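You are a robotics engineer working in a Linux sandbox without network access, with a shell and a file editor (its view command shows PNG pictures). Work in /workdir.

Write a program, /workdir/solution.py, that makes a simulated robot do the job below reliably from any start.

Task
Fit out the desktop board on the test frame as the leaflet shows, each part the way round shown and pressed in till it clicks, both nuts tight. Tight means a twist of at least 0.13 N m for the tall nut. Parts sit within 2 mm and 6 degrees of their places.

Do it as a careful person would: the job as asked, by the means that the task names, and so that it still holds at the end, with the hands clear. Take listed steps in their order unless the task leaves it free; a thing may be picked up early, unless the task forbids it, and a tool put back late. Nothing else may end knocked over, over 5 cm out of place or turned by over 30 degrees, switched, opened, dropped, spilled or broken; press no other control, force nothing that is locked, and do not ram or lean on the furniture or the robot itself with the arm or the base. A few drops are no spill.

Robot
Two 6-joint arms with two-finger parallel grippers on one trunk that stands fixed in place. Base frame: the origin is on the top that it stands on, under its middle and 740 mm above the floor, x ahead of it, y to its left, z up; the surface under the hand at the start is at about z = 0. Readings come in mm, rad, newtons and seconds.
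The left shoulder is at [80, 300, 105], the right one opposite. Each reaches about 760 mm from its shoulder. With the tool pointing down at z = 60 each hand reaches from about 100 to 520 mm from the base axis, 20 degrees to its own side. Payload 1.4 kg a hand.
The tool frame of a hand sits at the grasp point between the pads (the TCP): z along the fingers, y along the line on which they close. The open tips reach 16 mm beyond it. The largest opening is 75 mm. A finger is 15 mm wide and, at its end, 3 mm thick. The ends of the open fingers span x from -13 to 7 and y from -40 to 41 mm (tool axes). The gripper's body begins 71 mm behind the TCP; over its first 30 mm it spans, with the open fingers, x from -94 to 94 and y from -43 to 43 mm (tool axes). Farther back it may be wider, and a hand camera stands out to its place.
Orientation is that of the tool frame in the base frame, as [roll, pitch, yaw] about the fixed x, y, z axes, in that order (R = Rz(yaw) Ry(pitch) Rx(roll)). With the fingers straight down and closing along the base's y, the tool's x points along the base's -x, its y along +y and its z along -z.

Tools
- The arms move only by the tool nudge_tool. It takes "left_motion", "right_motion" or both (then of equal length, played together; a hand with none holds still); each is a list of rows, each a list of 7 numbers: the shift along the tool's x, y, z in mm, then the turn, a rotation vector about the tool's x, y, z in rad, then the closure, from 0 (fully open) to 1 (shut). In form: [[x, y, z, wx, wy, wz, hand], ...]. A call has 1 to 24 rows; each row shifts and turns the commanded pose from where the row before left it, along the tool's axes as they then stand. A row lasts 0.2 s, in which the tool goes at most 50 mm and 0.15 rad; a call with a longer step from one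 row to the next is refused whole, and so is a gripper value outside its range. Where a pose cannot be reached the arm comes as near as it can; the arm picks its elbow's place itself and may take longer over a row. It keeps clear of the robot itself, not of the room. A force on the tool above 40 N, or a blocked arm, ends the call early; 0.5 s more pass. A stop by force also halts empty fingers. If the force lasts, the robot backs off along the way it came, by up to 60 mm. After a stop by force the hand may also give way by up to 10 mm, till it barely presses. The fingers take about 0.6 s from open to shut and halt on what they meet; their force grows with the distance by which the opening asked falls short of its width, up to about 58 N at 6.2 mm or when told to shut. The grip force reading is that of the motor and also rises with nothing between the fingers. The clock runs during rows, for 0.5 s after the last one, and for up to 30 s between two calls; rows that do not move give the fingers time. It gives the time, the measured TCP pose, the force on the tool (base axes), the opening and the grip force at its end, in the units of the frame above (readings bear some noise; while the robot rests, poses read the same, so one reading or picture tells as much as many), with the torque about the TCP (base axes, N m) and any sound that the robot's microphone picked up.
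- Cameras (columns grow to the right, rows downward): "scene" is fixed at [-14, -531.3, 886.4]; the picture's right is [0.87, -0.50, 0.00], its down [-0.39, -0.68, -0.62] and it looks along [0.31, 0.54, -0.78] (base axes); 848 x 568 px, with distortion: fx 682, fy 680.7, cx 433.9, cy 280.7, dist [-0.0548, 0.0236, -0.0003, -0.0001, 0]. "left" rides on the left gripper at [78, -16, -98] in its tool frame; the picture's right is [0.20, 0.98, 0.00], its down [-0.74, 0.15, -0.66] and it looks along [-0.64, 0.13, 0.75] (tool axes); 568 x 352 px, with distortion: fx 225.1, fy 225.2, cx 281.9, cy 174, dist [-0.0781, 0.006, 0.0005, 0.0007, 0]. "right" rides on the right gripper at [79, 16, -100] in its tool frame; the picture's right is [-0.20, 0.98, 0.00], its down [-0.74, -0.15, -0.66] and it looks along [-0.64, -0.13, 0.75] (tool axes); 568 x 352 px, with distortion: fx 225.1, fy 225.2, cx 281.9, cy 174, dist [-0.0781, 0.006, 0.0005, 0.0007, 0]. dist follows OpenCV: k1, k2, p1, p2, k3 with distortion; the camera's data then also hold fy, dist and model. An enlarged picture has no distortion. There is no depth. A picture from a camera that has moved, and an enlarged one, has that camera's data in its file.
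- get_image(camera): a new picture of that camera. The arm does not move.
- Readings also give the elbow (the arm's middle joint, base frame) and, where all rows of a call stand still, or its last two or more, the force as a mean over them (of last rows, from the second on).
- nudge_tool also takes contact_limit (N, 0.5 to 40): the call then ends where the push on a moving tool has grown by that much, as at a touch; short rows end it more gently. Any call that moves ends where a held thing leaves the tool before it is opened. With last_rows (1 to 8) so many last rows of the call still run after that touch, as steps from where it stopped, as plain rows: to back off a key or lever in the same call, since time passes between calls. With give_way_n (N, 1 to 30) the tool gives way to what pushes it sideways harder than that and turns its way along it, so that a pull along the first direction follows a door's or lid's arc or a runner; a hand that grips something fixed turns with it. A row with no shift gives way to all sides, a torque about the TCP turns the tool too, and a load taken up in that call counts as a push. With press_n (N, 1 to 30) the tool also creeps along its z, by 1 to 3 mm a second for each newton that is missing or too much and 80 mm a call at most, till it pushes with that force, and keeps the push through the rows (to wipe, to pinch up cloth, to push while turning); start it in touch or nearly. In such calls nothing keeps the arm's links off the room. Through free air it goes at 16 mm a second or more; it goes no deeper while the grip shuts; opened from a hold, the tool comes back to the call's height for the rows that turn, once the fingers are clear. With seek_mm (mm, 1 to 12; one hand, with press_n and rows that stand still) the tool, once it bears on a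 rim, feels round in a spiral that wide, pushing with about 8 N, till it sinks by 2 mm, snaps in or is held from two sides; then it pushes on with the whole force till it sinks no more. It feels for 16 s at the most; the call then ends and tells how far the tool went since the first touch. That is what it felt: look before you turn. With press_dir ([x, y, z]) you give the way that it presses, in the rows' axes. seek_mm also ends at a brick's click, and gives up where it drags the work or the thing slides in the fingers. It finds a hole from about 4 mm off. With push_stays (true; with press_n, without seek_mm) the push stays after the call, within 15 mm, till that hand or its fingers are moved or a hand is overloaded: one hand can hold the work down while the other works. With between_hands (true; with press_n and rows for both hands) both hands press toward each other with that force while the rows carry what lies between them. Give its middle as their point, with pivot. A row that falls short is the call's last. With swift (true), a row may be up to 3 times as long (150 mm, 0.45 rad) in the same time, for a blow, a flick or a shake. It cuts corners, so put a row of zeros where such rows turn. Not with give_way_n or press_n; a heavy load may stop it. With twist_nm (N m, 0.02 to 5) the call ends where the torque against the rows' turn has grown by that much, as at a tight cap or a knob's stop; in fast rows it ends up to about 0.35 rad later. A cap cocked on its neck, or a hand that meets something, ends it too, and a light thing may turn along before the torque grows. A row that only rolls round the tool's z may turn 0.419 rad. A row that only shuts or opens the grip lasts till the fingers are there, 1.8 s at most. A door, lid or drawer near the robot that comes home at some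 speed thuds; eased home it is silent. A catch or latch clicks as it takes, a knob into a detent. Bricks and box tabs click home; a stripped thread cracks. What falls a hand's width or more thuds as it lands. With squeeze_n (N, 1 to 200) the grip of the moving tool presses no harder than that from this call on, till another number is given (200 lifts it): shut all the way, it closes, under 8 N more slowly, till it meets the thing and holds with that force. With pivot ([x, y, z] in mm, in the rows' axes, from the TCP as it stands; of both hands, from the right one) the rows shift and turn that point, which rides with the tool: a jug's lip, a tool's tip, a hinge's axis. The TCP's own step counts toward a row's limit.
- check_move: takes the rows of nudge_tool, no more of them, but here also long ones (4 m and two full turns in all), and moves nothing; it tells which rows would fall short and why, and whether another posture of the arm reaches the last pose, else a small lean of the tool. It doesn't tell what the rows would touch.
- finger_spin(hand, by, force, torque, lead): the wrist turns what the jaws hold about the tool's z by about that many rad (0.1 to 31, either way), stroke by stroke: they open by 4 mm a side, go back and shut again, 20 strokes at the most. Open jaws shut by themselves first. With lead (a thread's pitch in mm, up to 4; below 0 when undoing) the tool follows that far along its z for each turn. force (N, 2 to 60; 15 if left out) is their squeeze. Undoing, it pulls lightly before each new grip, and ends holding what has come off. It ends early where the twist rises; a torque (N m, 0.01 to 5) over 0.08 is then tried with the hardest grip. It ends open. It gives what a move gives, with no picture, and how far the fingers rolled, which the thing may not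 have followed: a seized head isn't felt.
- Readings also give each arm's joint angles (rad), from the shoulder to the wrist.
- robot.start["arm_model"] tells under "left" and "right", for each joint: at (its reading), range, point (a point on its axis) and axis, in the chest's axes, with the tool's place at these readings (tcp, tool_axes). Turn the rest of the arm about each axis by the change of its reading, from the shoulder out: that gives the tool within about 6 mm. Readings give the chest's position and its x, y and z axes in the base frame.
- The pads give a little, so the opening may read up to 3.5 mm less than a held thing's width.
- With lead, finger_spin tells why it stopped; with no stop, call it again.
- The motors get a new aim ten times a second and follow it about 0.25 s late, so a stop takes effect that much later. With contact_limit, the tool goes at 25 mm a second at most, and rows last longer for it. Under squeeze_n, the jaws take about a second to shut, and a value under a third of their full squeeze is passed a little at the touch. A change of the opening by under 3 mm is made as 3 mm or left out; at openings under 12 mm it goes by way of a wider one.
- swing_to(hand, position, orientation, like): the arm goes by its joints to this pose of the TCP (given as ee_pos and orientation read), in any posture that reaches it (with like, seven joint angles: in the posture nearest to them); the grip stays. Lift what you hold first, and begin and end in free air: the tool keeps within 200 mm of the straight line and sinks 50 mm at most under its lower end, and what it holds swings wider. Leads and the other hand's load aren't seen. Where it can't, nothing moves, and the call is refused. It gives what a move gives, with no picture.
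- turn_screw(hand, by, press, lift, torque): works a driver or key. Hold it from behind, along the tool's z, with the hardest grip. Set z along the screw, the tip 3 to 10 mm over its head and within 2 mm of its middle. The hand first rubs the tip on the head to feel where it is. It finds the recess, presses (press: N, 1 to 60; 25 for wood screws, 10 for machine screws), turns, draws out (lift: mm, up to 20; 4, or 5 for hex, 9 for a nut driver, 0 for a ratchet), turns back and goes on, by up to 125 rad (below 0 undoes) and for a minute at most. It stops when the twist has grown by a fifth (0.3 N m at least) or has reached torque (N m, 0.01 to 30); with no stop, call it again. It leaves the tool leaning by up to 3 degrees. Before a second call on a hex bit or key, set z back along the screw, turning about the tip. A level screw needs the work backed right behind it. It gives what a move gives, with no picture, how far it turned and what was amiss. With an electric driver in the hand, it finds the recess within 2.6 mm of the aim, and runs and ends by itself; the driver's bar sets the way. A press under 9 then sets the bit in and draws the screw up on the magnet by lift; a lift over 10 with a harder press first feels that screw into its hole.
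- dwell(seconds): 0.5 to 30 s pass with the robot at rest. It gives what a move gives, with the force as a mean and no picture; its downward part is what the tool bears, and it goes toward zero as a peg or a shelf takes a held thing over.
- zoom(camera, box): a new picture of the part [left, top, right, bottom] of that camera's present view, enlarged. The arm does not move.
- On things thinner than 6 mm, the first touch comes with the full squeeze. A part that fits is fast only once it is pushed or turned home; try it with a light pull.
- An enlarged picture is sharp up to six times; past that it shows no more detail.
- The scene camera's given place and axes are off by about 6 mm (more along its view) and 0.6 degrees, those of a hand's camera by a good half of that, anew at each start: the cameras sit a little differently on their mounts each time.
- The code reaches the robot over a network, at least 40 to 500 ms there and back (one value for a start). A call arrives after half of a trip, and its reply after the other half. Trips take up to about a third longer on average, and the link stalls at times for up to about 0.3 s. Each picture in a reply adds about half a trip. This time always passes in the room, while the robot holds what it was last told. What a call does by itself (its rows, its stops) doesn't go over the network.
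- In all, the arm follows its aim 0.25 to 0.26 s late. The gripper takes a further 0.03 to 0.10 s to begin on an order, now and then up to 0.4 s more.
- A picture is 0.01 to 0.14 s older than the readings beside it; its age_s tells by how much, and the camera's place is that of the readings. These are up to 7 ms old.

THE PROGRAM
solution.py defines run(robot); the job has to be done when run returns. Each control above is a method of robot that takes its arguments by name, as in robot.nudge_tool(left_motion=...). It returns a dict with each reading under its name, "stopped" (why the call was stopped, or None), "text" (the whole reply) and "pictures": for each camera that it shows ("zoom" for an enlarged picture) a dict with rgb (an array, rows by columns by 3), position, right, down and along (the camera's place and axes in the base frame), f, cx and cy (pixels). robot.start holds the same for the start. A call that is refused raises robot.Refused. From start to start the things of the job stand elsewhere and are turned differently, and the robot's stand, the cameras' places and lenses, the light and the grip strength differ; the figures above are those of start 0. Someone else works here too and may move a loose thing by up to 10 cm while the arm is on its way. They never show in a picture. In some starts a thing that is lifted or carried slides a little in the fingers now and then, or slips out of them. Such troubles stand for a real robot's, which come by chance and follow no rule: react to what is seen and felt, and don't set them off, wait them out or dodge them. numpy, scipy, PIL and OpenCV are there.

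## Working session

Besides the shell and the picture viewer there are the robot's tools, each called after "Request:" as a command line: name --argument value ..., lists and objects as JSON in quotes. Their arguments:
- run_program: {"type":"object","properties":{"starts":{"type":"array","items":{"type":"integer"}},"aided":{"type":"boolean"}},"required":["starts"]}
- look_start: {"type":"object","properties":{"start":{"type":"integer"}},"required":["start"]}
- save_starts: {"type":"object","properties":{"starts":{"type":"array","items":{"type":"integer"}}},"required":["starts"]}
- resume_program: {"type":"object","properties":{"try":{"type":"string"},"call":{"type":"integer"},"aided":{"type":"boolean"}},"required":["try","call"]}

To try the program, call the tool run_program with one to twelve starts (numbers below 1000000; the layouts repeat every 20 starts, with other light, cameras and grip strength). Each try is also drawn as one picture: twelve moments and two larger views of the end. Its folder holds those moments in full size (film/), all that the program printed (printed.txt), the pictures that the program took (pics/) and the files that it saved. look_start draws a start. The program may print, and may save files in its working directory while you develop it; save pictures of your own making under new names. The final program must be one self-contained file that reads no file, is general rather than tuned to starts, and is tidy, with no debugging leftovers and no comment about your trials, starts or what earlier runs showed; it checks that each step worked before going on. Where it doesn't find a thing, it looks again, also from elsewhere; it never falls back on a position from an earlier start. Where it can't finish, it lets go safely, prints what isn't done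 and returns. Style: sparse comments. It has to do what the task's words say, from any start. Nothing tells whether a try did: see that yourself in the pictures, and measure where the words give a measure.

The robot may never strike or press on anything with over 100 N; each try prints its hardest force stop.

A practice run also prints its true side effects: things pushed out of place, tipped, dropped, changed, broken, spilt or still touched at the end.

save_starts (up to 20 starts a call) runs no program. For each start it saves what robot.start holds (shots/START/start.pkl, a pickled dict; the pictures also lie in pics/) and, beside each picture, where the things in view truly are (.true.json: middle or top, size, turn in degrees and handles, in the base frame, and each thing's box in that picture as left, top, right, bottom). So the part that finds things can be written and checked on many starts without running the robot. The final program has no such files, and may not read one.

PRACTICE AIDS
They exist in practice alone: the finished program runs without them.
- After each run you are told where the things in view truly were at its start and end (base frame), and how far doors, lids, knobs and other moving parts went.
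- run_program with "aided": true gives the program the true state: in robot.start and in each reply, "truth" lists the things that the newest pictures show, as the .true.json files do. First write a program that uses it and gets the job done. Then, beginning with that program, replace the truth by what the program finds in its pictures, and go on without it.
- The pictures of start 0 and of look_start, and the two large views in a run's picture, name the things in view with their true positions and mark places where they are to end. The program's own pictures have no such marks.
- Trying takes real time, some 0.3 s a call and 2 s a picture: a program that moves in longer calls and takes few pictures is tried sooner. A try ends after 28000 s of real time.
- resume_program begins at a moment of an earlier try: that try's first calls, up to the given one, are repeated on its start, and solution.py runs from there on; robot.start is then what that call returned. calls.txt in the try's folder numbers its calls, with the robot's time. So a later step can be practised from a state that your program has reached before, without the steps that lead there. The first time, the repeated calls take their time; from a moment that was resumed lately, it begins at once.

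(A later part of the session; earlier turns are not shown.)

```bash
cd /workdir; cat src/h_survey.py src/i_plan.py src/j_handle.py
```

```text
# ---------------------------------------------------------------- calibration and survey

# Targets on an arm's own side: x, y, distance, the way to the camera, and the wrist's roll.
BOARD_LOOKS = ((0, 10, 250, (-0.3, 0.3, 1), -1.3), (0, 0, 220, (-0.9, 0.2, 1), -0.2), (0, 10, 230, (0, 0.9, 1), 1.3))
AREA_LOOKS = ((-140, 80, 270, (0, 0, 1), 0.8), (30, 220, 260, (0, 0, 1), 0.8), (20, 390, 260, (0, 0, 1), 0.8),
              (-130, 410, 250, (0, 0.2, 1), 1.2), (-130, 240, 250, (0.1, 0, 1), -1.2), (-20, 300, 280, (0, 0, 1), -1.2))


class Surveyor(Rig):
    """Learns the arms' errors from pictures of the fingers and the board."""

    def look_down(self, arm, x, y, distance, way, roll):
        way, target = unit(np.array(way) * [1, -arm.side, 1]), np.array([[x, -arm.side * y, 10]])
        self.visit(arm, target, [distance, distance - 45],
                   lambda ways, q: 8 * (1 - ways @ way) + 0.5 * abs(q[:, 5] - roll))
        return target

    def fit_mount(self, arm):
        """Finds the camera's true place on the hand from the fingers' outlines."""
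        spread, views, found = np.array([4, 4, 7, 0.006, 0.006, 0.006]), [], []
        for opening in 30, OPEN:
            self.jaws(arm, opening)
            views.append(self.snap(arm, [154, 110, 414, 271]))
        behind = (TABLE, pose(rx(PI), (0, 0, 200)))
        for depth in -1.3, 0, 1.3:
            x = np.array([0, 0, depth, 0, 0, 0])
            for blur in stages(4, 0.2):
                for view in views:
                    view.C = arm.stated_mount @ step(spread * x)
                edges = [Edges(view, [(view.own[0][0], HERE), behind], 4) for view in views]
                edges = [e.search(2.5 * blur * e.scale) for e in edges]
                x = solve(edges, lambda x: [inv(arm.stated_mount @ step(spread * x))] * len(edges), x, [blur] * 4)[0]
            mount = arm.stated_mount @ step(spread * x)
            found.append((share([e.match(inv(mount)) for e in edges]), depth, mount))
        quality, _, mount = max(found)
        if quality > 0.6:
            arm.mount = mount
        return quality > 0.6

    def register(self, arm, view):
        """Fits a view to the fixtures and lets the arm learn from it."""
        start, doubt, found = view.C, arm.doubt(), []
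        edges = Edges(view, [(FIXTURES, HERE)] + self.loose() + view.hidden_by())
        slid = edges.slide(22 * edges.scale)[::-1] * [1, -1] / view.f
        for turn in (0, 0), slid, (0.04, 0), (-0.04, 0), (0, 0.04), (0, -0.04):
            blur = float(np.sqrt(np.trace(doubt[:3, :3]) + 250 ** 2 * np.trace(doubt[3:, 3:])))
            view.C = start @ pose(rmat([*turn, 0]))
            found.append((*fit_camera(view, 3 * np.linalg.cholesky(doubt), min(0.7 * blur, 8), self.loose()), view.C))
            if found[-1][0] > 0.66:
                break
            doubt = doubt + np.diag(np.repeat([3, 0.01], 3) ** 2)
        quality, covariance, C = max(found, key=lambda f: f[0])
        if quality > 0.56:
            arm.learn(C, covariance)
        view.C = view.rough = C if quality > 0.56 else start
        return quality > 0.56

    def meet_board(self, arm):
        """The first sight of the board, and of the arm's own fingers."""
        for way in (-0.25, 0.1, 1), (-0.2, 0.4, 1), (-0.6, 0.3, 1), (-0.3, -0.1, 1), (0, 0.7, 1):
            self.look_down(arm, 0, 0, 380, way, 0)
            view = self.snap(arm)
            green = view.rgb[greenness(view.rgb) > 0.1]
            if len(green) > 2000:
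                arm.gain *= np.float32(np.array(MAT) / np.median(green, 0))
            if arm.mount is arm.stated_mount and not self.fit_mount(arm):
                continue
            view = self.snap(arm)
            mat = find_mat(view)
            arm.rough_base = inv(mat) @ arm.rough_base
            view.C = arm.tool @ arm.eye
            if norm(mat[:3, 3]) < 45 and self.register(arm, view):
                return
        raise Trouble("the board is not to be seen")

    def survey(self, arm, looks):
        views = []
        for look in looks:
            with suppress(Trouble):
                views.append(self.shoot(arm, self.look_down(arm, *look), 125))
                self.register(arm, views[-1])
        return views

    def calibrate(self):
        views = []
        self.park(self.right)
        for arm in self.arms:
            self.meet_board(arm)
            if not arm.other.sightings:
                arm.other.rough_base = arm.base
            views += self.survey(arm, BOARD_LOOKS + AREA_LOOKS)
            self.park(arm)
        return views


# ---------------------------------------------------------------- planning grips

STANDOFF, LIFT, HANDOVER = 28.0, 30.0, 1.6


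@lru_cache(maxsize=None)
def clears_part(arm, part, grip, slack):
    """Whether a hand that opens by slack touches the part with its pads only."""
    hand = hand_model(arm.side, round(grip.width + 1), slack=slack)
    return hand.distance(app(inv(grip.G), part.shape.cloud(2.5)), 1) > 0.1


@lru_cache(maxsize=None)
def middle_grips(arm, part):
    """A sample of the grips in which a hand may hold a part between two handovers, with their costs."""
    grips = (part.grips[k] for k in np.random.default_rng(2).permutation(len(part.grips)))
    return [(grip.cost, grip) for grip in itertools.islice((g for g in grips if clears_part(arm, part, g, 12.0)), 150)]


def hands_apart(arm, grip, other):
    """The room between two hands on one part."""
    M, rooms = inv(grip.G) @ other.G, []
    for side, a, b, T in (arm.side, grip, other, M), (-arm.side, other, grip, inv(M)):
        hand = hand_model(side, round(a.width), slack=12.0)
        rooms.append(hand.distance(app(T, hand_cloud(-side, b.width)), 8))
        if rooms[-1] < 1.5:
            break
    return min(rooms)


class Planner(Surveyor):
    """Chooses grips: one to pick a part up, one to fit it, and handovers between them."""

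    def access(self, arm, part, T, grip, scene, lenient=False):
        """The cost of a grip on a part at T, and how wide to open for it; if lenient, the fingers may brush things."""
        tool, best = T @ grip.G, (np.inf, None)
        lift, give, margin = (0.5 * LIFT, 1.6, 0.0) if lenient else (LIFT, 0.0, 0.04)
        q = arm.joints(np.array([tool, tool @ shift(0, 0, -STANDOFF), shift(0, 0, lift) @ tool]))
        cost = grip.cost + np.max(arm.strain(q, margin))
        if not np.isfinite(cost):
            return best
        posture = Posture(arm, q[0], grip.width)
        room, own = posture.from_scene(scene, 4) + give, posture.from_itself(25)
        for slack, extra in (6.0, 0.5), (10.0, 0.15), (16.0, 0):
            opening = min(grip.width + slack, OPEN)
            if room > 0 and clears_part(arm, part, grip.plain, slack):
                room = min(room, clearance(app(tool, hand_cloud(arm.side, opening)), scene, 4) + give)
                if room > 0:
                    best = min(best, (cost + extra + 0.9 / (room + 0.5) - 0.2, opening))
        if best[1] is None or own < -4 * give or posture.links_apart(Posture(arm.other, PARKED, OPEN)) < 0:
            return np.inf, None
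        unseen = self.hidden(tool @ shift(0, 0, -STANDOFF) @ arm.eye, part.outline(T), scene)
        return best[0] + 3 * unseen ** 3 + 1 - own / 25, best[1]

    def opening_for(self, arm, part, T, grip):
        openings = (self.access(arm, part, T, grip, self.scene(part), lenient)[1] for lenient in (False, True))
        return next(filter(None, openings), min(grip.width + 7, OPEN))

    def options(self, arm, part, T, grips, fitting, most, lenient=False):
        """Costs of the grips that an arm can have on a part at T, the cheapest first."""
        if not grips:
            return []
        scene, tools = self.scene(part), T @ np.array([grip.G for grip in grips])
        lean = np.arccos(np.clip(-tools[:, 2, 2], -1, 1))
        penalty = np.where(lean < part.lean + 0.1 * lenient, 4 * lean ** 2, np.inf) if fitting else lean ** 2
        rough, found = penalty + arm.strain(arm.joints(tools), 0) + [grip.cost for grip in grips], []
        for k in np.argsort(rough):
            if len(found) == most or rough[k] == np.inf:
                break
            cost = self.access(arm, part, T, grips[k], scene, lenient)[0]
            if cost < np.inf:
                found.append((cost + penalty[k], grips[k]))
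        return sorted(found, key=lambda option: option[0])

    def meeting(self, arm, part, grip, other):
        """The part's pose in which it can pass from the arm's grip to the other arm's, or None."""
        chance = np.random.default_rng(1)
        T = arm.base @ pose(Rotation.random(6000, chance).as_matrix(),
                            chance.uniform([140, -110, 130], [300, 110, 260], (6000, 3))) @ shift(-part.shape.centre)
        back = shift(0, 0, -STANDOFF - 10)
        q = [hand.joints(T @ g.G @ move) for move in (HERE, back) for hand, g in ((arm, grip), (arm.other, other))]
        cost = sum(hand.strain(j) for hand, j in zip((arm, arm.other) * 2, q)) / 2
        cost += 0.1 * sum(np.sum((j[:, 4:] - [PI / 2, 0]) ** 2, 1) for j in q[:2])
        cost = np.nan_to_num(cost + (T[:, 2, 3] - 100) / 400, nan=np.inf, posinf=np.inf)
        scene = self.scene(part)
        for k in np.argsort(cost)[:60]:
            if cost[k] < np.inf:
                a, b = Posture(arm, q[0][k], grip.width), Posture(arm.other, q[1][k], other.width + 16)
                if (min(a.cloud[:, 2].min(), b.cloud[:, 2].min()) > 45 and a.links_apart(b) > 5
                        and min(a.room(scene, 25), b.room(scene, 25)) >= 25):
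                    return T[k]
        return None

    def relay(self, part, hands, layers, bound):
        """The cheapest way through layers of (cost, grip), one for each hand in turn; handovers are tested lazily."""
        grips = [[grip for _, grip in layer] for layer in layers]
        costs = [np.array([cost for cost, _ in layer]) for layer in layers]
        axes = [np.array([grip.G[:3, 2] for grip in layer]) for layer in grips]
        steps, tested = [np.where(a @ b.T < 0.55, HANDOVER, np.inf) for a, b in zip(axes, axes[1:])], set()
        for _ in range(4000):
            totals = [costs[0]]
            for cost, matrix in zip(costs[1:], steps):
                totals.append(np.min(totals[-1][:, None] + matrix, 0) + cost)
            way = [totals[-1].argmin()]
            if totals[-1][way[0]] >= bound:
                break
            for total, matrix in zip(totals[-2::-1], steps[::-1]):
                way.insert(0, np.argmin(total + matrix[:, way[0]]))
            tests = [(stage, k, way[k], way[k + 1]) for stage in (0, 1) for k in range(len(steps))]
            stage, k, i, j = test = next((test for test in tests if test not in tested), (None,) * 4)
            if stage is None:
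                return totals[-1].min(), [(hand, layer[i]) for hand, layer, i in zip(hands, grips, way)]
            tested.add(test)
            if stage == 0:
                room = hands_apart(hands[k], grips[k][i], grips[k + 1][j])
                steps[k][i, j] += 2 / room - 0.25 if room >= 1.5 else np.inf
            elif self.meeting(hands[k], part, grips[k][i], grips[k + 1][j]) is None:
                steps[k][i, j] = np.inf
        return np.inf, None

    def plan(self, part, T=None):
        """The cheapest chain of (arm, grip) to the part's seat, from the pose T or else from its holder; or None."""
        ends, starts, plans = {}, {}, [(np.inf, None)]
        for arm in self.arms:
            fitting = [grip for grip in part.grips if grip.fits]
            found = self.options(arm, part, part.above(part.drop), fitting, True, 72 // part.turns)
            ends[arm] = [(cost, grip.moved(S @ grip.G)) for cost, grip in found for S in part.twins]
            if T is not None:
                starts[arm] = self.options(arm, part, T, part.grips, False, 100)
                costs = {grip: cost - grip.cost for cost, grip in ends[arm]}
                direct = [(cost + costs[grip], grip) for cost, grip in self.options(arm, part, T, list(costs), False, 40)]
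            else:
                starts[arm] = [(0.0, part.grip)] * (part.holder is arm)
                direct = [(0.5 * cost - 0.5, part.grip) for cost, _ in self.endings(part)] * (part.holder is arm)
            plans += [(cost, [(arm, grip)]) for cost, grip in direct]
        best = min(plans, key=lambda plan: plan[0])
        for count, arm in itertools.product((1, 2, 3), self.arms):
            hands = [arm, arm.other] * 2
            if starts[arm] and ends[hands[count]] and count * HANDOVER + 0.3 < best[0]:
                layers = [starts[arm], *(middle_grips(hand, part) for hand in hands[1:count]), ends[hands[count]]]
                best = min(best, self.relay(part, hands, layers, best[0] - 0.3), key=lambda plan: plan[0])
        self.cost = best[0]
        return best[1]

    def endings(self, part):
        """The ways to seat a part as it is held: their costs, and its grip as seen from the seat."""
        grips = [part.grip.moved(S @ part.grip.G) for S in part.twins if part.grip.fits]
        return self.options(part.holder, part, part.above(part.drop), grips, True, 24, True)

    def lodgings(self, arm, part, grip):
        """Poses in which a hand can lay a part on a free place of the mat: the handiest first, aslant if need be."""
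        rests = (np.array(part.rests)[:, None] @ part.twins[:, :3, :3]).reshape(-1, 3, 3)
        rests = rests[np.argsort(rests[:, 2] @ grip.G[:3, 2], kind="stable")[:4]]
        places, scene = plane((-130, -350), (111, 351), 20, MAT_Z).reshape(-1, 1, 3), self.scene(part)
        taken = self.loose(part) + [(HOLDERS, HERE), (part.shape, part.source)]
        others = cKDTree(np.vstack([app(T, shape.cloud(6)) for shape, T in taken])[:, :2])
        for slant in 0, 0.5, 1:
            R = np.array([rmat(slant * unit(np.cross(EZ, rest @ grip.G[:3, 2]))) @ rest for rest in rests])
            R = (rz(np.arange(12) * PI / 6)[:, None] @ R).reshape(-1, 3, 3)
            P = (part.outline(HERE) - part.shape.centre) @ np.swapaxes(R, 1, 2)
            T = pose(R, places - R @ part.shape.centre - P[..., 2].min(1)[:, None] * EZ).reshape(-1, 4, 4)
            room = others.query((places[:, None] + P)[..., :2], distance_upper_bound=25)[0].min(-1).ravel()
            tools = T @ grip.G
            cost = (arm.strain(arm.joints(tools)) + 2 * tools[:, 2, 2] - np.minimum(room, 25) / 10
                    + np.hypot(T[:, 0, 3] + 20, abs(T[:, 1, 3]) - 230) / 150)
            cost = np.where((room > 7 + 8 * slant) & (abs(T[:, 1, 3]) > 140) & np.isfinite(cost), cost, np.inf)
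            yield from (T[k] for k in np.argsort(cost)[:150]
                        if cost[k] < np.inf and self.access(arm, part, T[k], grip, scene, True)[1])


# ---------------------------------------------------------------- handling parts

SURE, DOUBTFUL = 0.68, 0.57


def widen(spread, move, turn):
    return np.linalg.cholesky(spread @ spread.T + np.diag(np.repeat([move, turn], 3) ** 2))


def settled(part, T):
    """A lying part's pose, moved to where it touches the bench if it nearly does."""
    room = clearance(app(T, part.shape.cloud(2.5)), [(FIXTURES, HERE), (TABLE, HERE)], 5)
    return shift(0, 0, -room) @ T if abs(room) < 4 and ground(*T[:2, 3]) < 0 else T


def slides(part):
    """Poses that a held part may have after sliding between the pads."""
    pads = part.holder.tool @ shift(0, 0, 10)
    return [pads @ pose(ry(turn), move) @ inv(pads) @ part.now
            for turn in (0, 0.2, -0.2, 0.5, -0.5) for move in (0 * EZ, 6 * EZ, -5 * EZ, 6 * EX, -6 * EX)][1:]


class Handler(Planner):
    """Picks parts up, passes them between the hands and lays them down, by sight."""

    def around(self, part):
        return [(TABLE, HERE)] + self.loose(part)

    def nearer_arm(self, p):
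        return self.left if app(inv(self.left.base), p)[1] > 0 else self.right

    def aim(self, arm, part, points, cost, later=None):
        """Takes the arm's camera to where it sees the points well."""
        near = max(140.0, 1.3 * norm(np.ptp(points, axis=0)))
        self.visit(arm, points, near + np.array([0, 50, 110, 190]), cost, [part], later)

    def inspect(self, part):
        """Fits a part that is not held to two close pictures from different sides."""
        arm = self.nearer_arm(part.T[:3, 3])
        self.park(arm.other)
        views, points, first = [], part.outline(), np.zeros(3)
        for _ in range(2):
            self.aim(arm, part, points, lambda ways, q: 6 * (ways[:, 2] - 0.8) ** 2 + 3 * (ways @ first - 0.45) ** 2)
            views.append(self.shoot(arm, points, 18))
            first = unit(views[-1].C[:3, 3] - points.mean(0))
        fits = [try_pose(part.shape, part.T @ pose(rz(roll)), views, self.around(part), blur, 0.3)
                for roll in part.rolls for blur in (2.5, 5)]
        if max(fit.trust for fit in fits) < SURE:
            fits += [try_pose(part.shape, shift(move) @ turned(part.T, rz(turn), points.mean(0)), views, self.around(part),
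                              2.5, 0.3) for move in (6 * EX, -6 * EX, 6 * EY, -6 * EY) for turn in (0.25, -0.25)]
        return max(fits, key=lambda fit: fit.trust)

    def sight(self, part, arms, points, spares, blur, anchor=True):
        """Fits a part and the cameras to new pictures, and corrects the arms' places by that."""
        holder, views = part.holder, []
        for arm in arms:
            views += [self.shoot(arm, P, spare, arm) for P, spare in zip(points, spares)]
        for view in views:
            view.doubt = np.diag(np.repeat([0.4 + 0.6 * blur, 0.002 + 0.003 * blur], 3))

        def fit_from(T, spread, blur):
            return Fit(part.shape, T, spread, views, self.around(part), blur, anchor, holder, 0.2)

        if part.planted and not holder:
            T, spread = part.snug()
            fits = [fit_from(T, spread, blur), fit_from(part.seat, spread, blur)]
            loose = fit_from(part.T, spread_of(T, 1, 2.5, 0.05, 0.05), blur)
            fits += [loose] * int(loose.edges > max(fit.edges for fit in fits) + 0.1)
        else:
            fits = [fit_from(part.now @ pose(rz(roll)), part.spread, blur) for roll in (part.rolls if holder else [0])]
        fit = max(fits, key=lambda fit: fit.edges + 0.03 * (fit is fits[0]))
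        if holder and fit.edges < 0.6:
            other = max((fit_from(T, widen(part.spread, 2, 0.06), 2.5) for T in slides(part)), key=lambda f: f.edges)
            fit = other if other.edges > fit.edges + 0.06 else fit
        fit.good = fit.edges > 0.45 and fit.colours > 0.25
        if fit.good:
            for arm, move in {view.arm: C @ inv(view.rough) for view, C in zip(views, fit.cameras)}.items():
                arm.fix = rigid(move @ arm.fix)
            part.T, part.spread = rigid(fit.T), widen(fit.spread, 0.1, 0.003)
            if holder:
                part.in_hand = inv(holder.tool) @ part.T
                part.grip = part.grip.moved(inv(part.in_hand))
        return fit

    def close_on(self, arm, part, grip):
        """Takes an open hand from its standoff to the grip, by sight, and shuts it; on a wide part gently at first."""
        for back in 12, 0:
            blind = not part.holder and self.hidden(arm.tool @ arm.eye, part.outline(), self.loose(part)) > 0.7
            if not (blind or self.sight(part, [arm] + [part.holder] * bool(part.holder), [part.outline()], [10],
                                        2.5 if back else 1, part.holder is None).good):
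                raise Trouble(f"the {part.name} is not where it was")
            self.line(arm, part.T @ grip.G @ shift(0, 0, -back), 4 if back else 2)
        for squeeze in (9, 200) if grip.width > 16 else (200,):
            if self.jaws(arm, 0, squeeze_n=squeeze)["stopped"] or arm.opening > grip.width + 3.5:
                raise Trouble(f"the fingers do not shut on the {part.name}")
        if arm.opening < grip.empty:
            raise Trouble(f"the {part.name} is not between the fingers")

    def take_up(self, arm, part, grip):
        if part.holder:
            part.holder.load = None
        pads = inv(arm.tool) @ part.T @ grip.G
        pads = turned(pads, swing(pads[:3, 1], EY), app(pads, 8 * EZ))
        pads[1, 3] = 0
        arm.load, part.holder, part.in_hand, part.grip = part, arm, pads @ inv(grip.G), grip
        part.spread = widen(part.spread, 1.0, 0.04)

    def check_hold(self, part):
        """Measures how a part sits in the hand, with the other hand's camera too if need be."""
        arm = part.holder
        if self.sight(part, [arm], [part.outline()], [10], 2, False).good:
            return
        own = unit((arm.tool @ arm.eye)[:3, 3] - part.now[:3, 3])
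        self.aim(arm.other, part, part.outline(), lambda ways, q: 3 * (ways @ own) ** 2)
        if not self.sight(part, self.arms, [part.outline()], [25], 3, False).good:
            if arm.opening > 1:
                self.lay_down(part)
            else:
                self.release(arm)
            part.lost = True
            raise Trouble(f"the {part.name} is not seen in the hand")

    def grasp(self, part, arm, grip):
        self.park(arm.other)
        self.jaws(arm, self.opening_for(arm, part, part.T, grip))
        self.travel(arm, arm.joints(part.T @ grip.G @ shift(0, 0, -STANDOFF)))
        self.close_on(arm, part, grip)
        self.take_up(arm, part, grip)

    def pick(self, part, arm, grip):
        part.source = part.T
        self.grasp(part, arm, grip)
        self.line(arm, shift(0, 0, LIFT) @ arm.tool, 6)
        self.check_hold(part)

    def hand_over(self, part, grip):
        giver, taker = part.holder, part.holder.other
        T = self.meeting(giver, part, part.grip, grip)
        if T is None:
            raise Trouble(f"the hands find no place to pass the {part.name}")
        self.park(taker)
        self.travel(giver, giver.joints(T @ part.grip.G))
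        part.T = part.now
        self.jaws(taker, min(grip.width + 12, OPEN))
        self.travel(taker, taker.joints(part.T @ grip.G @ shift(0, 0, -STANDOFF - 10)))
        self.close_on(taker, part, grip)
        self.take_up(taker, part, grip)
        self.jaws(giver, min(giver.opening + 14, OPEN))
        self.line(giver, giver.tool @ shift(0, 0, -STANDOFF - 10), 10)
        self.check_hold(part)

    def let_go(self, part):
        arm = part.holder
        opening = self.opening_for(arm, part, shift(0, 0, 1) @ part.now, part.grip)
        self.release(arm)
        self.jaws(arm, opening)
        self.line(arm, arm.tool @ shift(0, 0, -STANDOFF), 8)

    def lay_down(self, part):
        """Puts a held part on the mat, if possible where a way to its seat starts."""
        arm, places = part.holder, list(itertools.islice(self.lodgings(part.holder, part, part.grip), 5))
        if not places:
            raise Trouble(f"there is no place to lay the {part.name}")
        T = next((T for T in places if self.plan(part, T)), places[0])
        self.park(arm.other)
        self.travel(arm, arm.joints(shift(0, 0, LIFT) @ T @ part.grip.G))
        self.line(arm, shift(0, 0, 1.5) @ T @ part.grip.G, 3)
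        self.let_go(part)
```

```bash
cd /workdir; cat src/k_fit.py src/l_job.py
```

```text
# ---------------------------------------------------------------- fitting parts

# A row's turn of a nut, how far the thread takes it in that turn, and the twist that counts as tight.
STROKE, LEAD, TIGHT = 0.143, 0.016, 0.25


class Fitter(Handler):
    """Brings held parts into their sockets, presses them home and tightens the nuts."""
    eyes = ()

    @staticmethod
    def foot(part):
        """Points around the part's foot, from its socket's rim up to where it hovers."""
        P = part.shape.cloud(part.shape.radius / 3)
        P = P[P[:, 2] < 9] * [1, 1, 0]
        return np.vstack([app(part.above(height), P) for height in (part.entry, part.entry + 10)])

    def watch(self, part, blur=1.2):
        """Measures a part at its socket."""
        part.spread = widen(part.spread, 0.3 * blur, 0.008 * blur)
        points = [np.vstack([part.outline(), self.foot(part)]), self.foot(part)]
        if not any(self.sight(part, self.eyes, points, [30, 5], b).good for b in (blur, 4)):
            raise Trouble(f"the {part.name} is not seen at its socket")
        return part.offset()

    def second_eye(self, arm, part):
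        """Brings the other hand's camera to where it sees the socket from another side."""
        own, self.eyes = unit((arm.tool @ arm.eye)[:3, 3] - part.seat[:3, 3]), [arm]
        later = arm.joints(part.above(part.drop) @ part.grip.G) if part.holder else None
        with suppress(Trouble):
            self.aim(arm.other, part, self.foot(part),
                     lambda ways, q: 3 * (ways @ own) ** 2 + 3 * (ways[:, 2] - 0.45) ** 2, later)
            self.eyes = self.arms

    def stands(self, part):
        """Whether fresh looks from two sides show a part in its socket."""
        arm = self.nearer_arm(part.seat[:3, 3])
        self.park(arm.other)
        self.aim(arm, part, part.outline(), lambda ways, q: 4 * (ways[:, 2] - 0.75) ** 2)
        self.second_eye(arm, part)
        with suppress(Trouble):
            self.watch(part, 2.5)
            return part.entered()
        return False

    def fit_for_socket(self, part):
        """The best grip, as seen from the seat, that a held part's present one amounts to."""
        for _, grip in self.endings(part):
            return grip
        raise Trouble(f"the {part.name} has shifted in the fingers")

    def hover(self, part):
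        """Carries the part over its socket."""
        arm, grip = part.holder, self.fit_for_socket(part)
        part.grip, part.in_hand = grip, inv(grip.G)
        part.spread = widen(np.zeros((6, 6)), 1.0, 0.03)
        self.park(arm.other)
        self.travel(arm, arm.joints(part.above(part.entry + 24) @ grip.G))
        self.check_hold(part)
        self.fit_for_socket(part)
        part.spread = widen(part.spread, 1.5, 0.03)
        self.second_eye(arm, part)

    def steer(self, part, height):
        """Lines a held part up with its socket, at a height over its seat."""
        arm = part.holder
        for k in range(9):
            aside, above, lean = self.watch(part, 1.2 if k > 1 else 2.5)
            if aside < 0.55 + 0.1 * k and lean < 0.02 + 0.003 * k and abs(above - height) < 2.5:
                return
            if not k:
                self.fit_for_socket(part)
            T = part.above(height) @ part.grip.G
            if k > 1 and aside < 2.5:
                T[:2, 3] -= 0.45 * (part.seat - part.T)[:2, 3]
            self.descend(arm, T)
        raise Trouble(f"the {part.name} does not line up with its socket")

    def insert(self, part):
        arm = part.holder
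        for k in range(4):
            self.steer(part, part.entry + 3)
            if part.drop:
                self.line(arm, shift(0, 0, part.drop - 0.5 - part.offset()[1]) @ arm.tool, 1)
            elif k % 2:
                self.press(arm, 9, 8, seek_mm=2.5)
            else:
                self.press(arm, 6, 6 + int(part.entry / 2))
            if part.clicks:
                part.T, part.planted = part.seat, True
                return
            aside, above, _ = self.watch(part, 2.5)
            part.planted = part.entered() or bool(part.drop) and aside < 1 and above < part.entry + 0.6
            if part.planted:
                return
            self.line(arm, shift(0, 0, max(part.entry + 6 - above, 4)) @ arm.tool, 2)
        raise Trouble(f"the {part.name} does not enter its socket")

    def push(self, part, arm, most):
        """Presses ever harder till the part clicks, and takes the push off again."""
        clicks = part.clicks
        for force in 14, 22, 30:
            if force <= most and part.clicks == clicks:
                self.press(arm, force, 8)
        with suppress(Trouble):
            for _ in range(most - 30):
                if part.clicks != clicks or norm(arm.force) > most - 4:
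                    break
                self.line(arm, shift(0, 0, -1.5 if most <= 40 else -7) @ arm.tool, 0.6 if most <= 40 else 4)
        self.press(arm, 1, 6)

    def shove(self, part, grips, most):
        """Takes hold of a part that stands in its socket, and pushes it down."""
        options = [(cost, arm, grip) for arm in self.arms
                   for cost, grip in self.options(arm, part, part.T, grips, True, 4)]
        if not options:
            raise Trouble(f"no hand can take hold of the {part.name}")
        _, arm, grip = min(options, key=lambda option: option[0])
        self.grasp(part, arm, grip)
        self.push(part, arm, most)
        self.let_go(part)
        self.eyes = [arm]

    def fingertips(self, part, spot):
        """The arm and the pose for pressing on a spot with shut fingers."""
        leans = [rx(a) @ ry(b) for a, b in itertools.product(np.arange(-4, 5) * 0.13, repeat=2)]
        R = (np.array(leans)[:, None] @ rz(np.arange(12) * PI / 6) @ ry(PI)).reshape(-1, 3, 3)
        T = pose(R, spot) @ shift(-0.7, 0, -TIP)
        q = np.array([arm.joints(T) for arm in self.arms])
        cost = 8 * (1 - R[:, 2, 2] ** 2) + [arm.strain(j) + 0.1 * abs(j[:, 5]) for arm, j in zip(self.arms, q)]
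        for k in np.argsort(cost, None)[:200]:
            i, j = divmod(k, len(T))
            if cost[i, j] < np.inf and Posture(self.arms[i], q[i, j], 0).room(self.scene(part), 3) > 2:
                return self.arms[i], T[j]
        raise Trouble(f"no fingertip can press the {part.name}")

    def poke(self, part, most):
        """Presses on the middle of a part's top."""
        spot = part.shape.high[2] * EZ
        arm, T = self.fingertips(part, app(part.T, spot))
        self.park(arm.other)
        self.jaws(arm, 0)
        self.travel(arm, arm.joints(shift(0, 0, 20) @ T))
        self.eyes = [arm]
        for height in 8, 1:
            self.watch(part, 2)
            self.line(arm, pose(T[:3, :3], app(part.T, spot) + height * EZ) @ shift(-0.7, 0, -TIP), 2)
        self.push(part, arm, most)
        self.line(arm, shift(0, 0, 30) @ arm.tool, 6)
        self.second_eye(arm, part)

    def sweep(self, part):
        """An arm, and the tool's poses in a nut's frame for the longest clockwise stroke it can make."""
        G = pose(rz(-STROKE * np.arange(44)) @ ry(PI), 33 * EZ) @ shift(1, 0, -TIP)
        scene, costs = self.scene(part), []
        for arm in self.arms:
            Q = arm.joints(part.seat @ G)
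            costs.append([cost if cost < np.inf and Posture(arm, q, 28).room(scene, 2) > 1 else np.inf
                          for q, cost in zip(Q, arm.strain(Q))])
        for length in 25, 19, 13, 8:
            strokes = (np.arange(len(G))[:, None] + np.arange(length)) % len(G)
            total = np.array(costs)[:, strokes].sum(-1)
            i, k = np.unravel_index(total.argmin(), total.shape)
            if total[i, k] < np.inf:
                return self.arms[i], G[strokes[k]]
        raise Trouble("no hand can turn the nut")

    def tighten(self, part):
        """Runs a nut down stroke by stroke, till it twice withstands a firm twist."""
        arm, G = self.sweep(part)
        self.park(arm.other)
        self.jaws(arm, 28)
        self.travel(arm, arm.joints(shift(0, 0, STANDOFF) @ part.above(part.offset()[1]) @ G[0]))
        self.eyes, stops = [arm], 0
        to_go = self.watch(part, 2.5)[1]
        self.line(arm, part.above(to_go + 10) @ G[0], 4)
        for _ in range(700 // len(G)):
            height = self.watch(part, 1.5)[1]
            if stops == 2 or not part.entered():
                break
            self.line(arm, part.above(height) @ G[0], 2)
            self.jaws(arm, 0, squeeze_n=200 if min(height, to_go) < 1.2 else 15)
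            if not 13 < arm.opening < 20:
                raise Trouble("the nut is not between the fingers")
            poses = [part.above(height - 0.3 - LEAD * k) @ T for k, T in enumerate(G)]
            resisted = "torque" in str(self.follow(arm, poses[1:], twist_nm=TIGHT)["stopped"])
            reached = int(np.argmin([gap(arm.tool, T)[1] for T in poses]))
            to_go -= LEAD * reached
            if not resisted or height > 1.5:
                stops = 0
            elif not stops or reached * STROKE < 1.2:
                stops += 1
            self.jaws(arm, 28)
            self.follow(arm, [shift(0, 0, min(1 + k, 4)) @ T for k, T in enumerate(poses[reached::-1][:24])])
        self.line(arm, shift(0, 0, STANDOFF) @ arm.tool, 6)
        if stops < 2 or height > 1.5 or not part.entered():
            raise Trouble("the nut does not come tight")


# ---------------------------------------------------------------- the job

ATTEMPTS = 8
BENCH_AREA, WIDE_AREA = np.array([(-240, -460), (160, 460)]), np.array([(-290, -540), (210, 540)])
WIDE_LOOKS = ((-190, 0, 280, (0.2, 0.2, 1), 0), (90, 120, 280, (-0.3, 0, 1), 0), (70, 330, 280, (-0.3, 0, 1), 0),
              (-60, 480, 280, (0, 0, 1), 0), (-210, 170, 260, (0.3, 0, 1), 0))


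class Job(Fitter):
    """Finds the parts and fits them in the leaflet's order."""

    def __init__(self, robot):
        super().__init__(robot)
        self.things, self.first_views = [kind() for kind in KINDS], None
        for k, part in enumerate(self.things):
            part.seat = shift(part.seats[KINDS[:k].count(type(part))])

    def spot(self, parts, views, area):
        """Notes the likeliest places of parts that the views show, the big ones first."""
        relief, before = Relief(views, *area), self.first_views and Relief(self.first_views, *area)
        allowed = np.float32(bool(before) | (ground(relief.P[..., 0], relief.P[..., 1]) < 0))
        self.first_views = self.first_views or views
        for part in parts:
            part.T = None
        for part in sorted(parts, key=lambda part: -np.prod(part.shape.high - part.shape.low)):
            part.guesses = []
            for fit in search(part, relief, before, self.around(part), allowed):
                if fit.quality > 0.25 and all(np.any(gap(fit.T, T) > np.array([8, 0.5])) for T in part.guesses):
                    part.guesses.append(fit.T)
            part.T, *part.guesses = part.guesses[:4] or [None]
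            part.lost = False

    def look_near(self, part):
        """Searches around the place where a part was last."""
        if part.T is not None:
            p = part.T[:3, 3]
            arm = self.nearer_arm(p)
            self.park(arm.other)
            looks = [(p[0] + 45 * u, 45 * v - arm.side * p[1], 260, (u / 4, v / 4, 1), 0.6 * u * v) for u, v in CORNERS]
            self.spot([part], self.survey(arm, looks), np.clip(p[:2] + [[-170], [170]], *WIDE_AREA))

    def look_everywhere(self, _):
        views = []
        for arm in self.arms:
            self.park(arm.other)
            views += self.survey(arm, BOARD_LOOKS + AREA_LOOKS + WIDE_LOOKS)
        self.spot([part for part in self.things if not (part.planted or part.holder)], views, WIDE_AREA)

    def look_under(self, part):
        """Moves the lying card that is likeliest to hide a part, and searches where it lay."""
        cards = [card for card in self.things if card.shape.radius > max(part.shape.radius, 35) and card.T is not None
                 and abs(card.T[2, 2]) < 0.7 and card.source is None and not card.planted]
        if cards:
            card = min(cards, key=lambda c: part.T is not None and clearance(part.outline(), [(c.shape, c.T)], 900))
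            if self.confirm(card, DOUBTFUL) and self.move_aside(card):
                part.T = card.source @ shift(card.shape.centre)
                self.look_near(part)

    def confirm(self, part, enough):
        """Looks closely at the part's likeliest places, till it is seen at one."""
        best = 0.0, part.T, None
        for T in [part.T] * (part.T is not None and not part.lost) + part.guesses:
            if best[0] < SURE and clearance(app(T, part.shape.centre)[None], self.loose(part), 1) > -1:
                part.T, part.lost = T, False
                with suppress(Trouble):
                    fit = self.inspect(part)
                    best = max(best, (fit.trust, settled(part, rigid(fit.T)), fit.spread), key=lambda found: found[0])
        part.guesses, part.lost = [], best[0] < enough
        _, part.T, part.spread = best
        return not part.lost

    def locate(self, part):
        """Searches ever more widely for a part, and is content with an ever less certain sight of it."""
        if self.confirm(part, SURE):
            return
        for look, enough in ((self.look_near, 0.62), (self.look_everywhere, DOUBTFUL), (self.look_under, DOUBTFUL),
                             (self.look_under, DOUBTFUL)):
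            look(part)
            if self.confirm(part, enough):
                return
        raise Trouble(f"the {part.name} is not to be found")

    def neighbours(self, part):
        """The loose parts that lie on a part, and those that lie near it."""
        P, others = app(part.T, part.shape.cloud(part.shape.radius / 6)), []
        for other in self.things:
            if other.T is not None and not (other is part or other.done or other.lost):
                others.append((clearance(P, [(other.shape, other.T)], 40), other))
        near = [other for room, other in sorted(others, key=lambda other: other[0]) if room < 40]
        above = pose(DOWN, P.mean(0) + 2000 * EZ)
        return [o for o in near if self.hidden(above, P, [(o.shape, o.T)]) > 0.06], near

    def move_aside(self, part, lenient=False):
        """Lays a part somewhere handier, if any grip on it is to be had."""
        options = [(cost, arm, grip) for arm in self.arms
                   for cost, grip in self.options(arm, part, part.T, part.grips, False, 8, lenient)]
        part.source = part.T
        for _, arm, grip in sorted(options, key=lambda option: option[0]):
            if next(self.lodgings(arm, part, grip), None) is not None:
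                self.pick(part, arm, grip)
                self.lay_down(part)
                return True
        return False

    def fetch(self, part):
        """Picks a part up; what is in the way of that is moved first."""
        for _ in range(4):
            over, near = self.neighbours(part)
            chain = None if over else self.plan(part, part.T)
            if chain:
                return self.pick(part, *chain[0])
            if over or not self.move_aside(part):
                moved = any(self.confirm(other, DOUBTFUL) and self.move_aside(other) for other in over + near)
                if not (moved or self.move_aside(part, True)):
                    break
            self.locate(part)
        raise Trouble(f"no hand can pick the {part.name} up")

    def bring(self, part):
        """Passes a held part on till it is held for fitting, and sets it into its socket."""
        for _ in range(6):
            chain = self.plan(part)
            if not chain or len(chain) == 1:
                break
            self.hand_over(part, chain[1][1])
        if not chain or len(chain) > 1:
            self.lay_down(part)
            raise Trouble(f"the {part.name} has to be gripped anew")
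        self.hover(part)
        self.insert(part)
        if part.first_push and not part.clicks:
            self.push(part, part.holder, part.first_push)
        self.let_go(part)

    def height(self, part):
        """How far a part in its socket stands above its seat."""
        aside, above, lean = self.watch(part, 2.5)
        if not (part.entered() or part.clicks and aside < 2.2 and lean < 0.14):
            raise Trouble(f"the {part.name} is not in its socket")
        return above

    def drive_home(self, part):
        """Presses a part that stands in its socket till it has clicked and is seen to be down."""
        holds = part.holds or [None]
        for k in range(4 * len(holds)):
            if self.height(part) < (1.3 if k < len(holds) else 2.2) and (part.clicks or not part.snaps):
                return
            most = 22 if part.clicks or not part.snaps else 30 if not part.pushes else 40 if part.pushes < 5 else 50
            if grips := holds[part.pushes % len(holds)]:
                self.shove(part, grips, most)
            else:
                self.poke(part, most)
            part.pushes += 1
        if self.height(part) > (2.2 if part.clicks else 0.7):
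            raise Trouble(f"the {part.name} does not go home")

    def withdraw(self):
        """Frees the arms after a mishap: an empty hand opens a little and backs out, a full one lifts."""
        for arm in sorted(self.arms, key=lambda arm: bool(arm.load)):
            arm.shunned.append(arm.q)
            with suppress(Trouble):
                if arm.load and arm.load.planted:
                    self.let_go(arm.load)
                elif arm.load:
                    if self.posture(arm).cloud[:, 2].min() < 25:
                        self.line(arm, shift(0, 0, LIFT) @ arm.tool, 6)
                else:
                    if arm.closure == 1:
                        self.jaws(arm, min(arm.opening + 10, OPEN))
                    posture = self.posture(arm)
                    if min(posture.room(self.scene(), 15), posture.apart(self.posture(arm.other), 15)) < 15:
                        self.line(arm, arm.tool @ shift(0, 0, -STANDOFF), 6)

    def attempt(self, part):
        for arm in self.arms:
            if arm.load:
                self.check_hold(arm.load)
            if arm.load not in (None, part):
                self.lay_down(arm.load)
        if not (part.holder or part.planted and self.stands(part)):
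            part.planted = False
            self.locate(part)
            part.planted = part.entered() and self.stands(part)
            if not part.planted:
                part.clicks = 0
                self.fetch(part)
        if part.holder:
            self.bring(part)
        if isinstance(part, Nut):
            self.tighten(part)
        else:
            self.drive_home(part)

    def fit(self, part):
        self.current, self.left.shunned, self.right.shunned = part, [], []
        if isinstance(part, Fan):
            cooler = next(thing for thing in self.things if isinstance(thing, Cooler))
            with suppress(Trouble):
                self.stands(cooler)
            part.seat = shift(*cooler.T[:2, 3], part.seat[2, 3])
        for _ in range(ATTEMPTS):
            try:
                self.attempt(part)
                part.done = True
                return
            except (Trouble, ValueError) as trouble:
                print(f"{part.name}: {trouble}")
                self.withdraw()
        raise Trouble(f"the {part.name} could not be fitted")

    def work(self):
        self.spot(self.things, self.calibrate(), BENCH_AREA)
        for part in self.things:
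            self.fit(part)

    def clear_hands(self):
        self.withdraw()
        for arm in self.arms:
            with suppress(Trouble):
                if arm.load:
                    self.lay_down(arm.load)
        for arm in self.arms * 2:
            with suppress(Trouble):
                self.park(arm)


def run(robot):
    job = Job(robot)
    try:
        job.work()
    except Trouble as trouble:
        print(f"Stopped: {trouble}.")
    job.clear_hands()
    undone = [part.name for part in job.things if not part.done]
    print("Not done: " + ", ".join(undone) + "." if undone else "The board is fitted out.")
```

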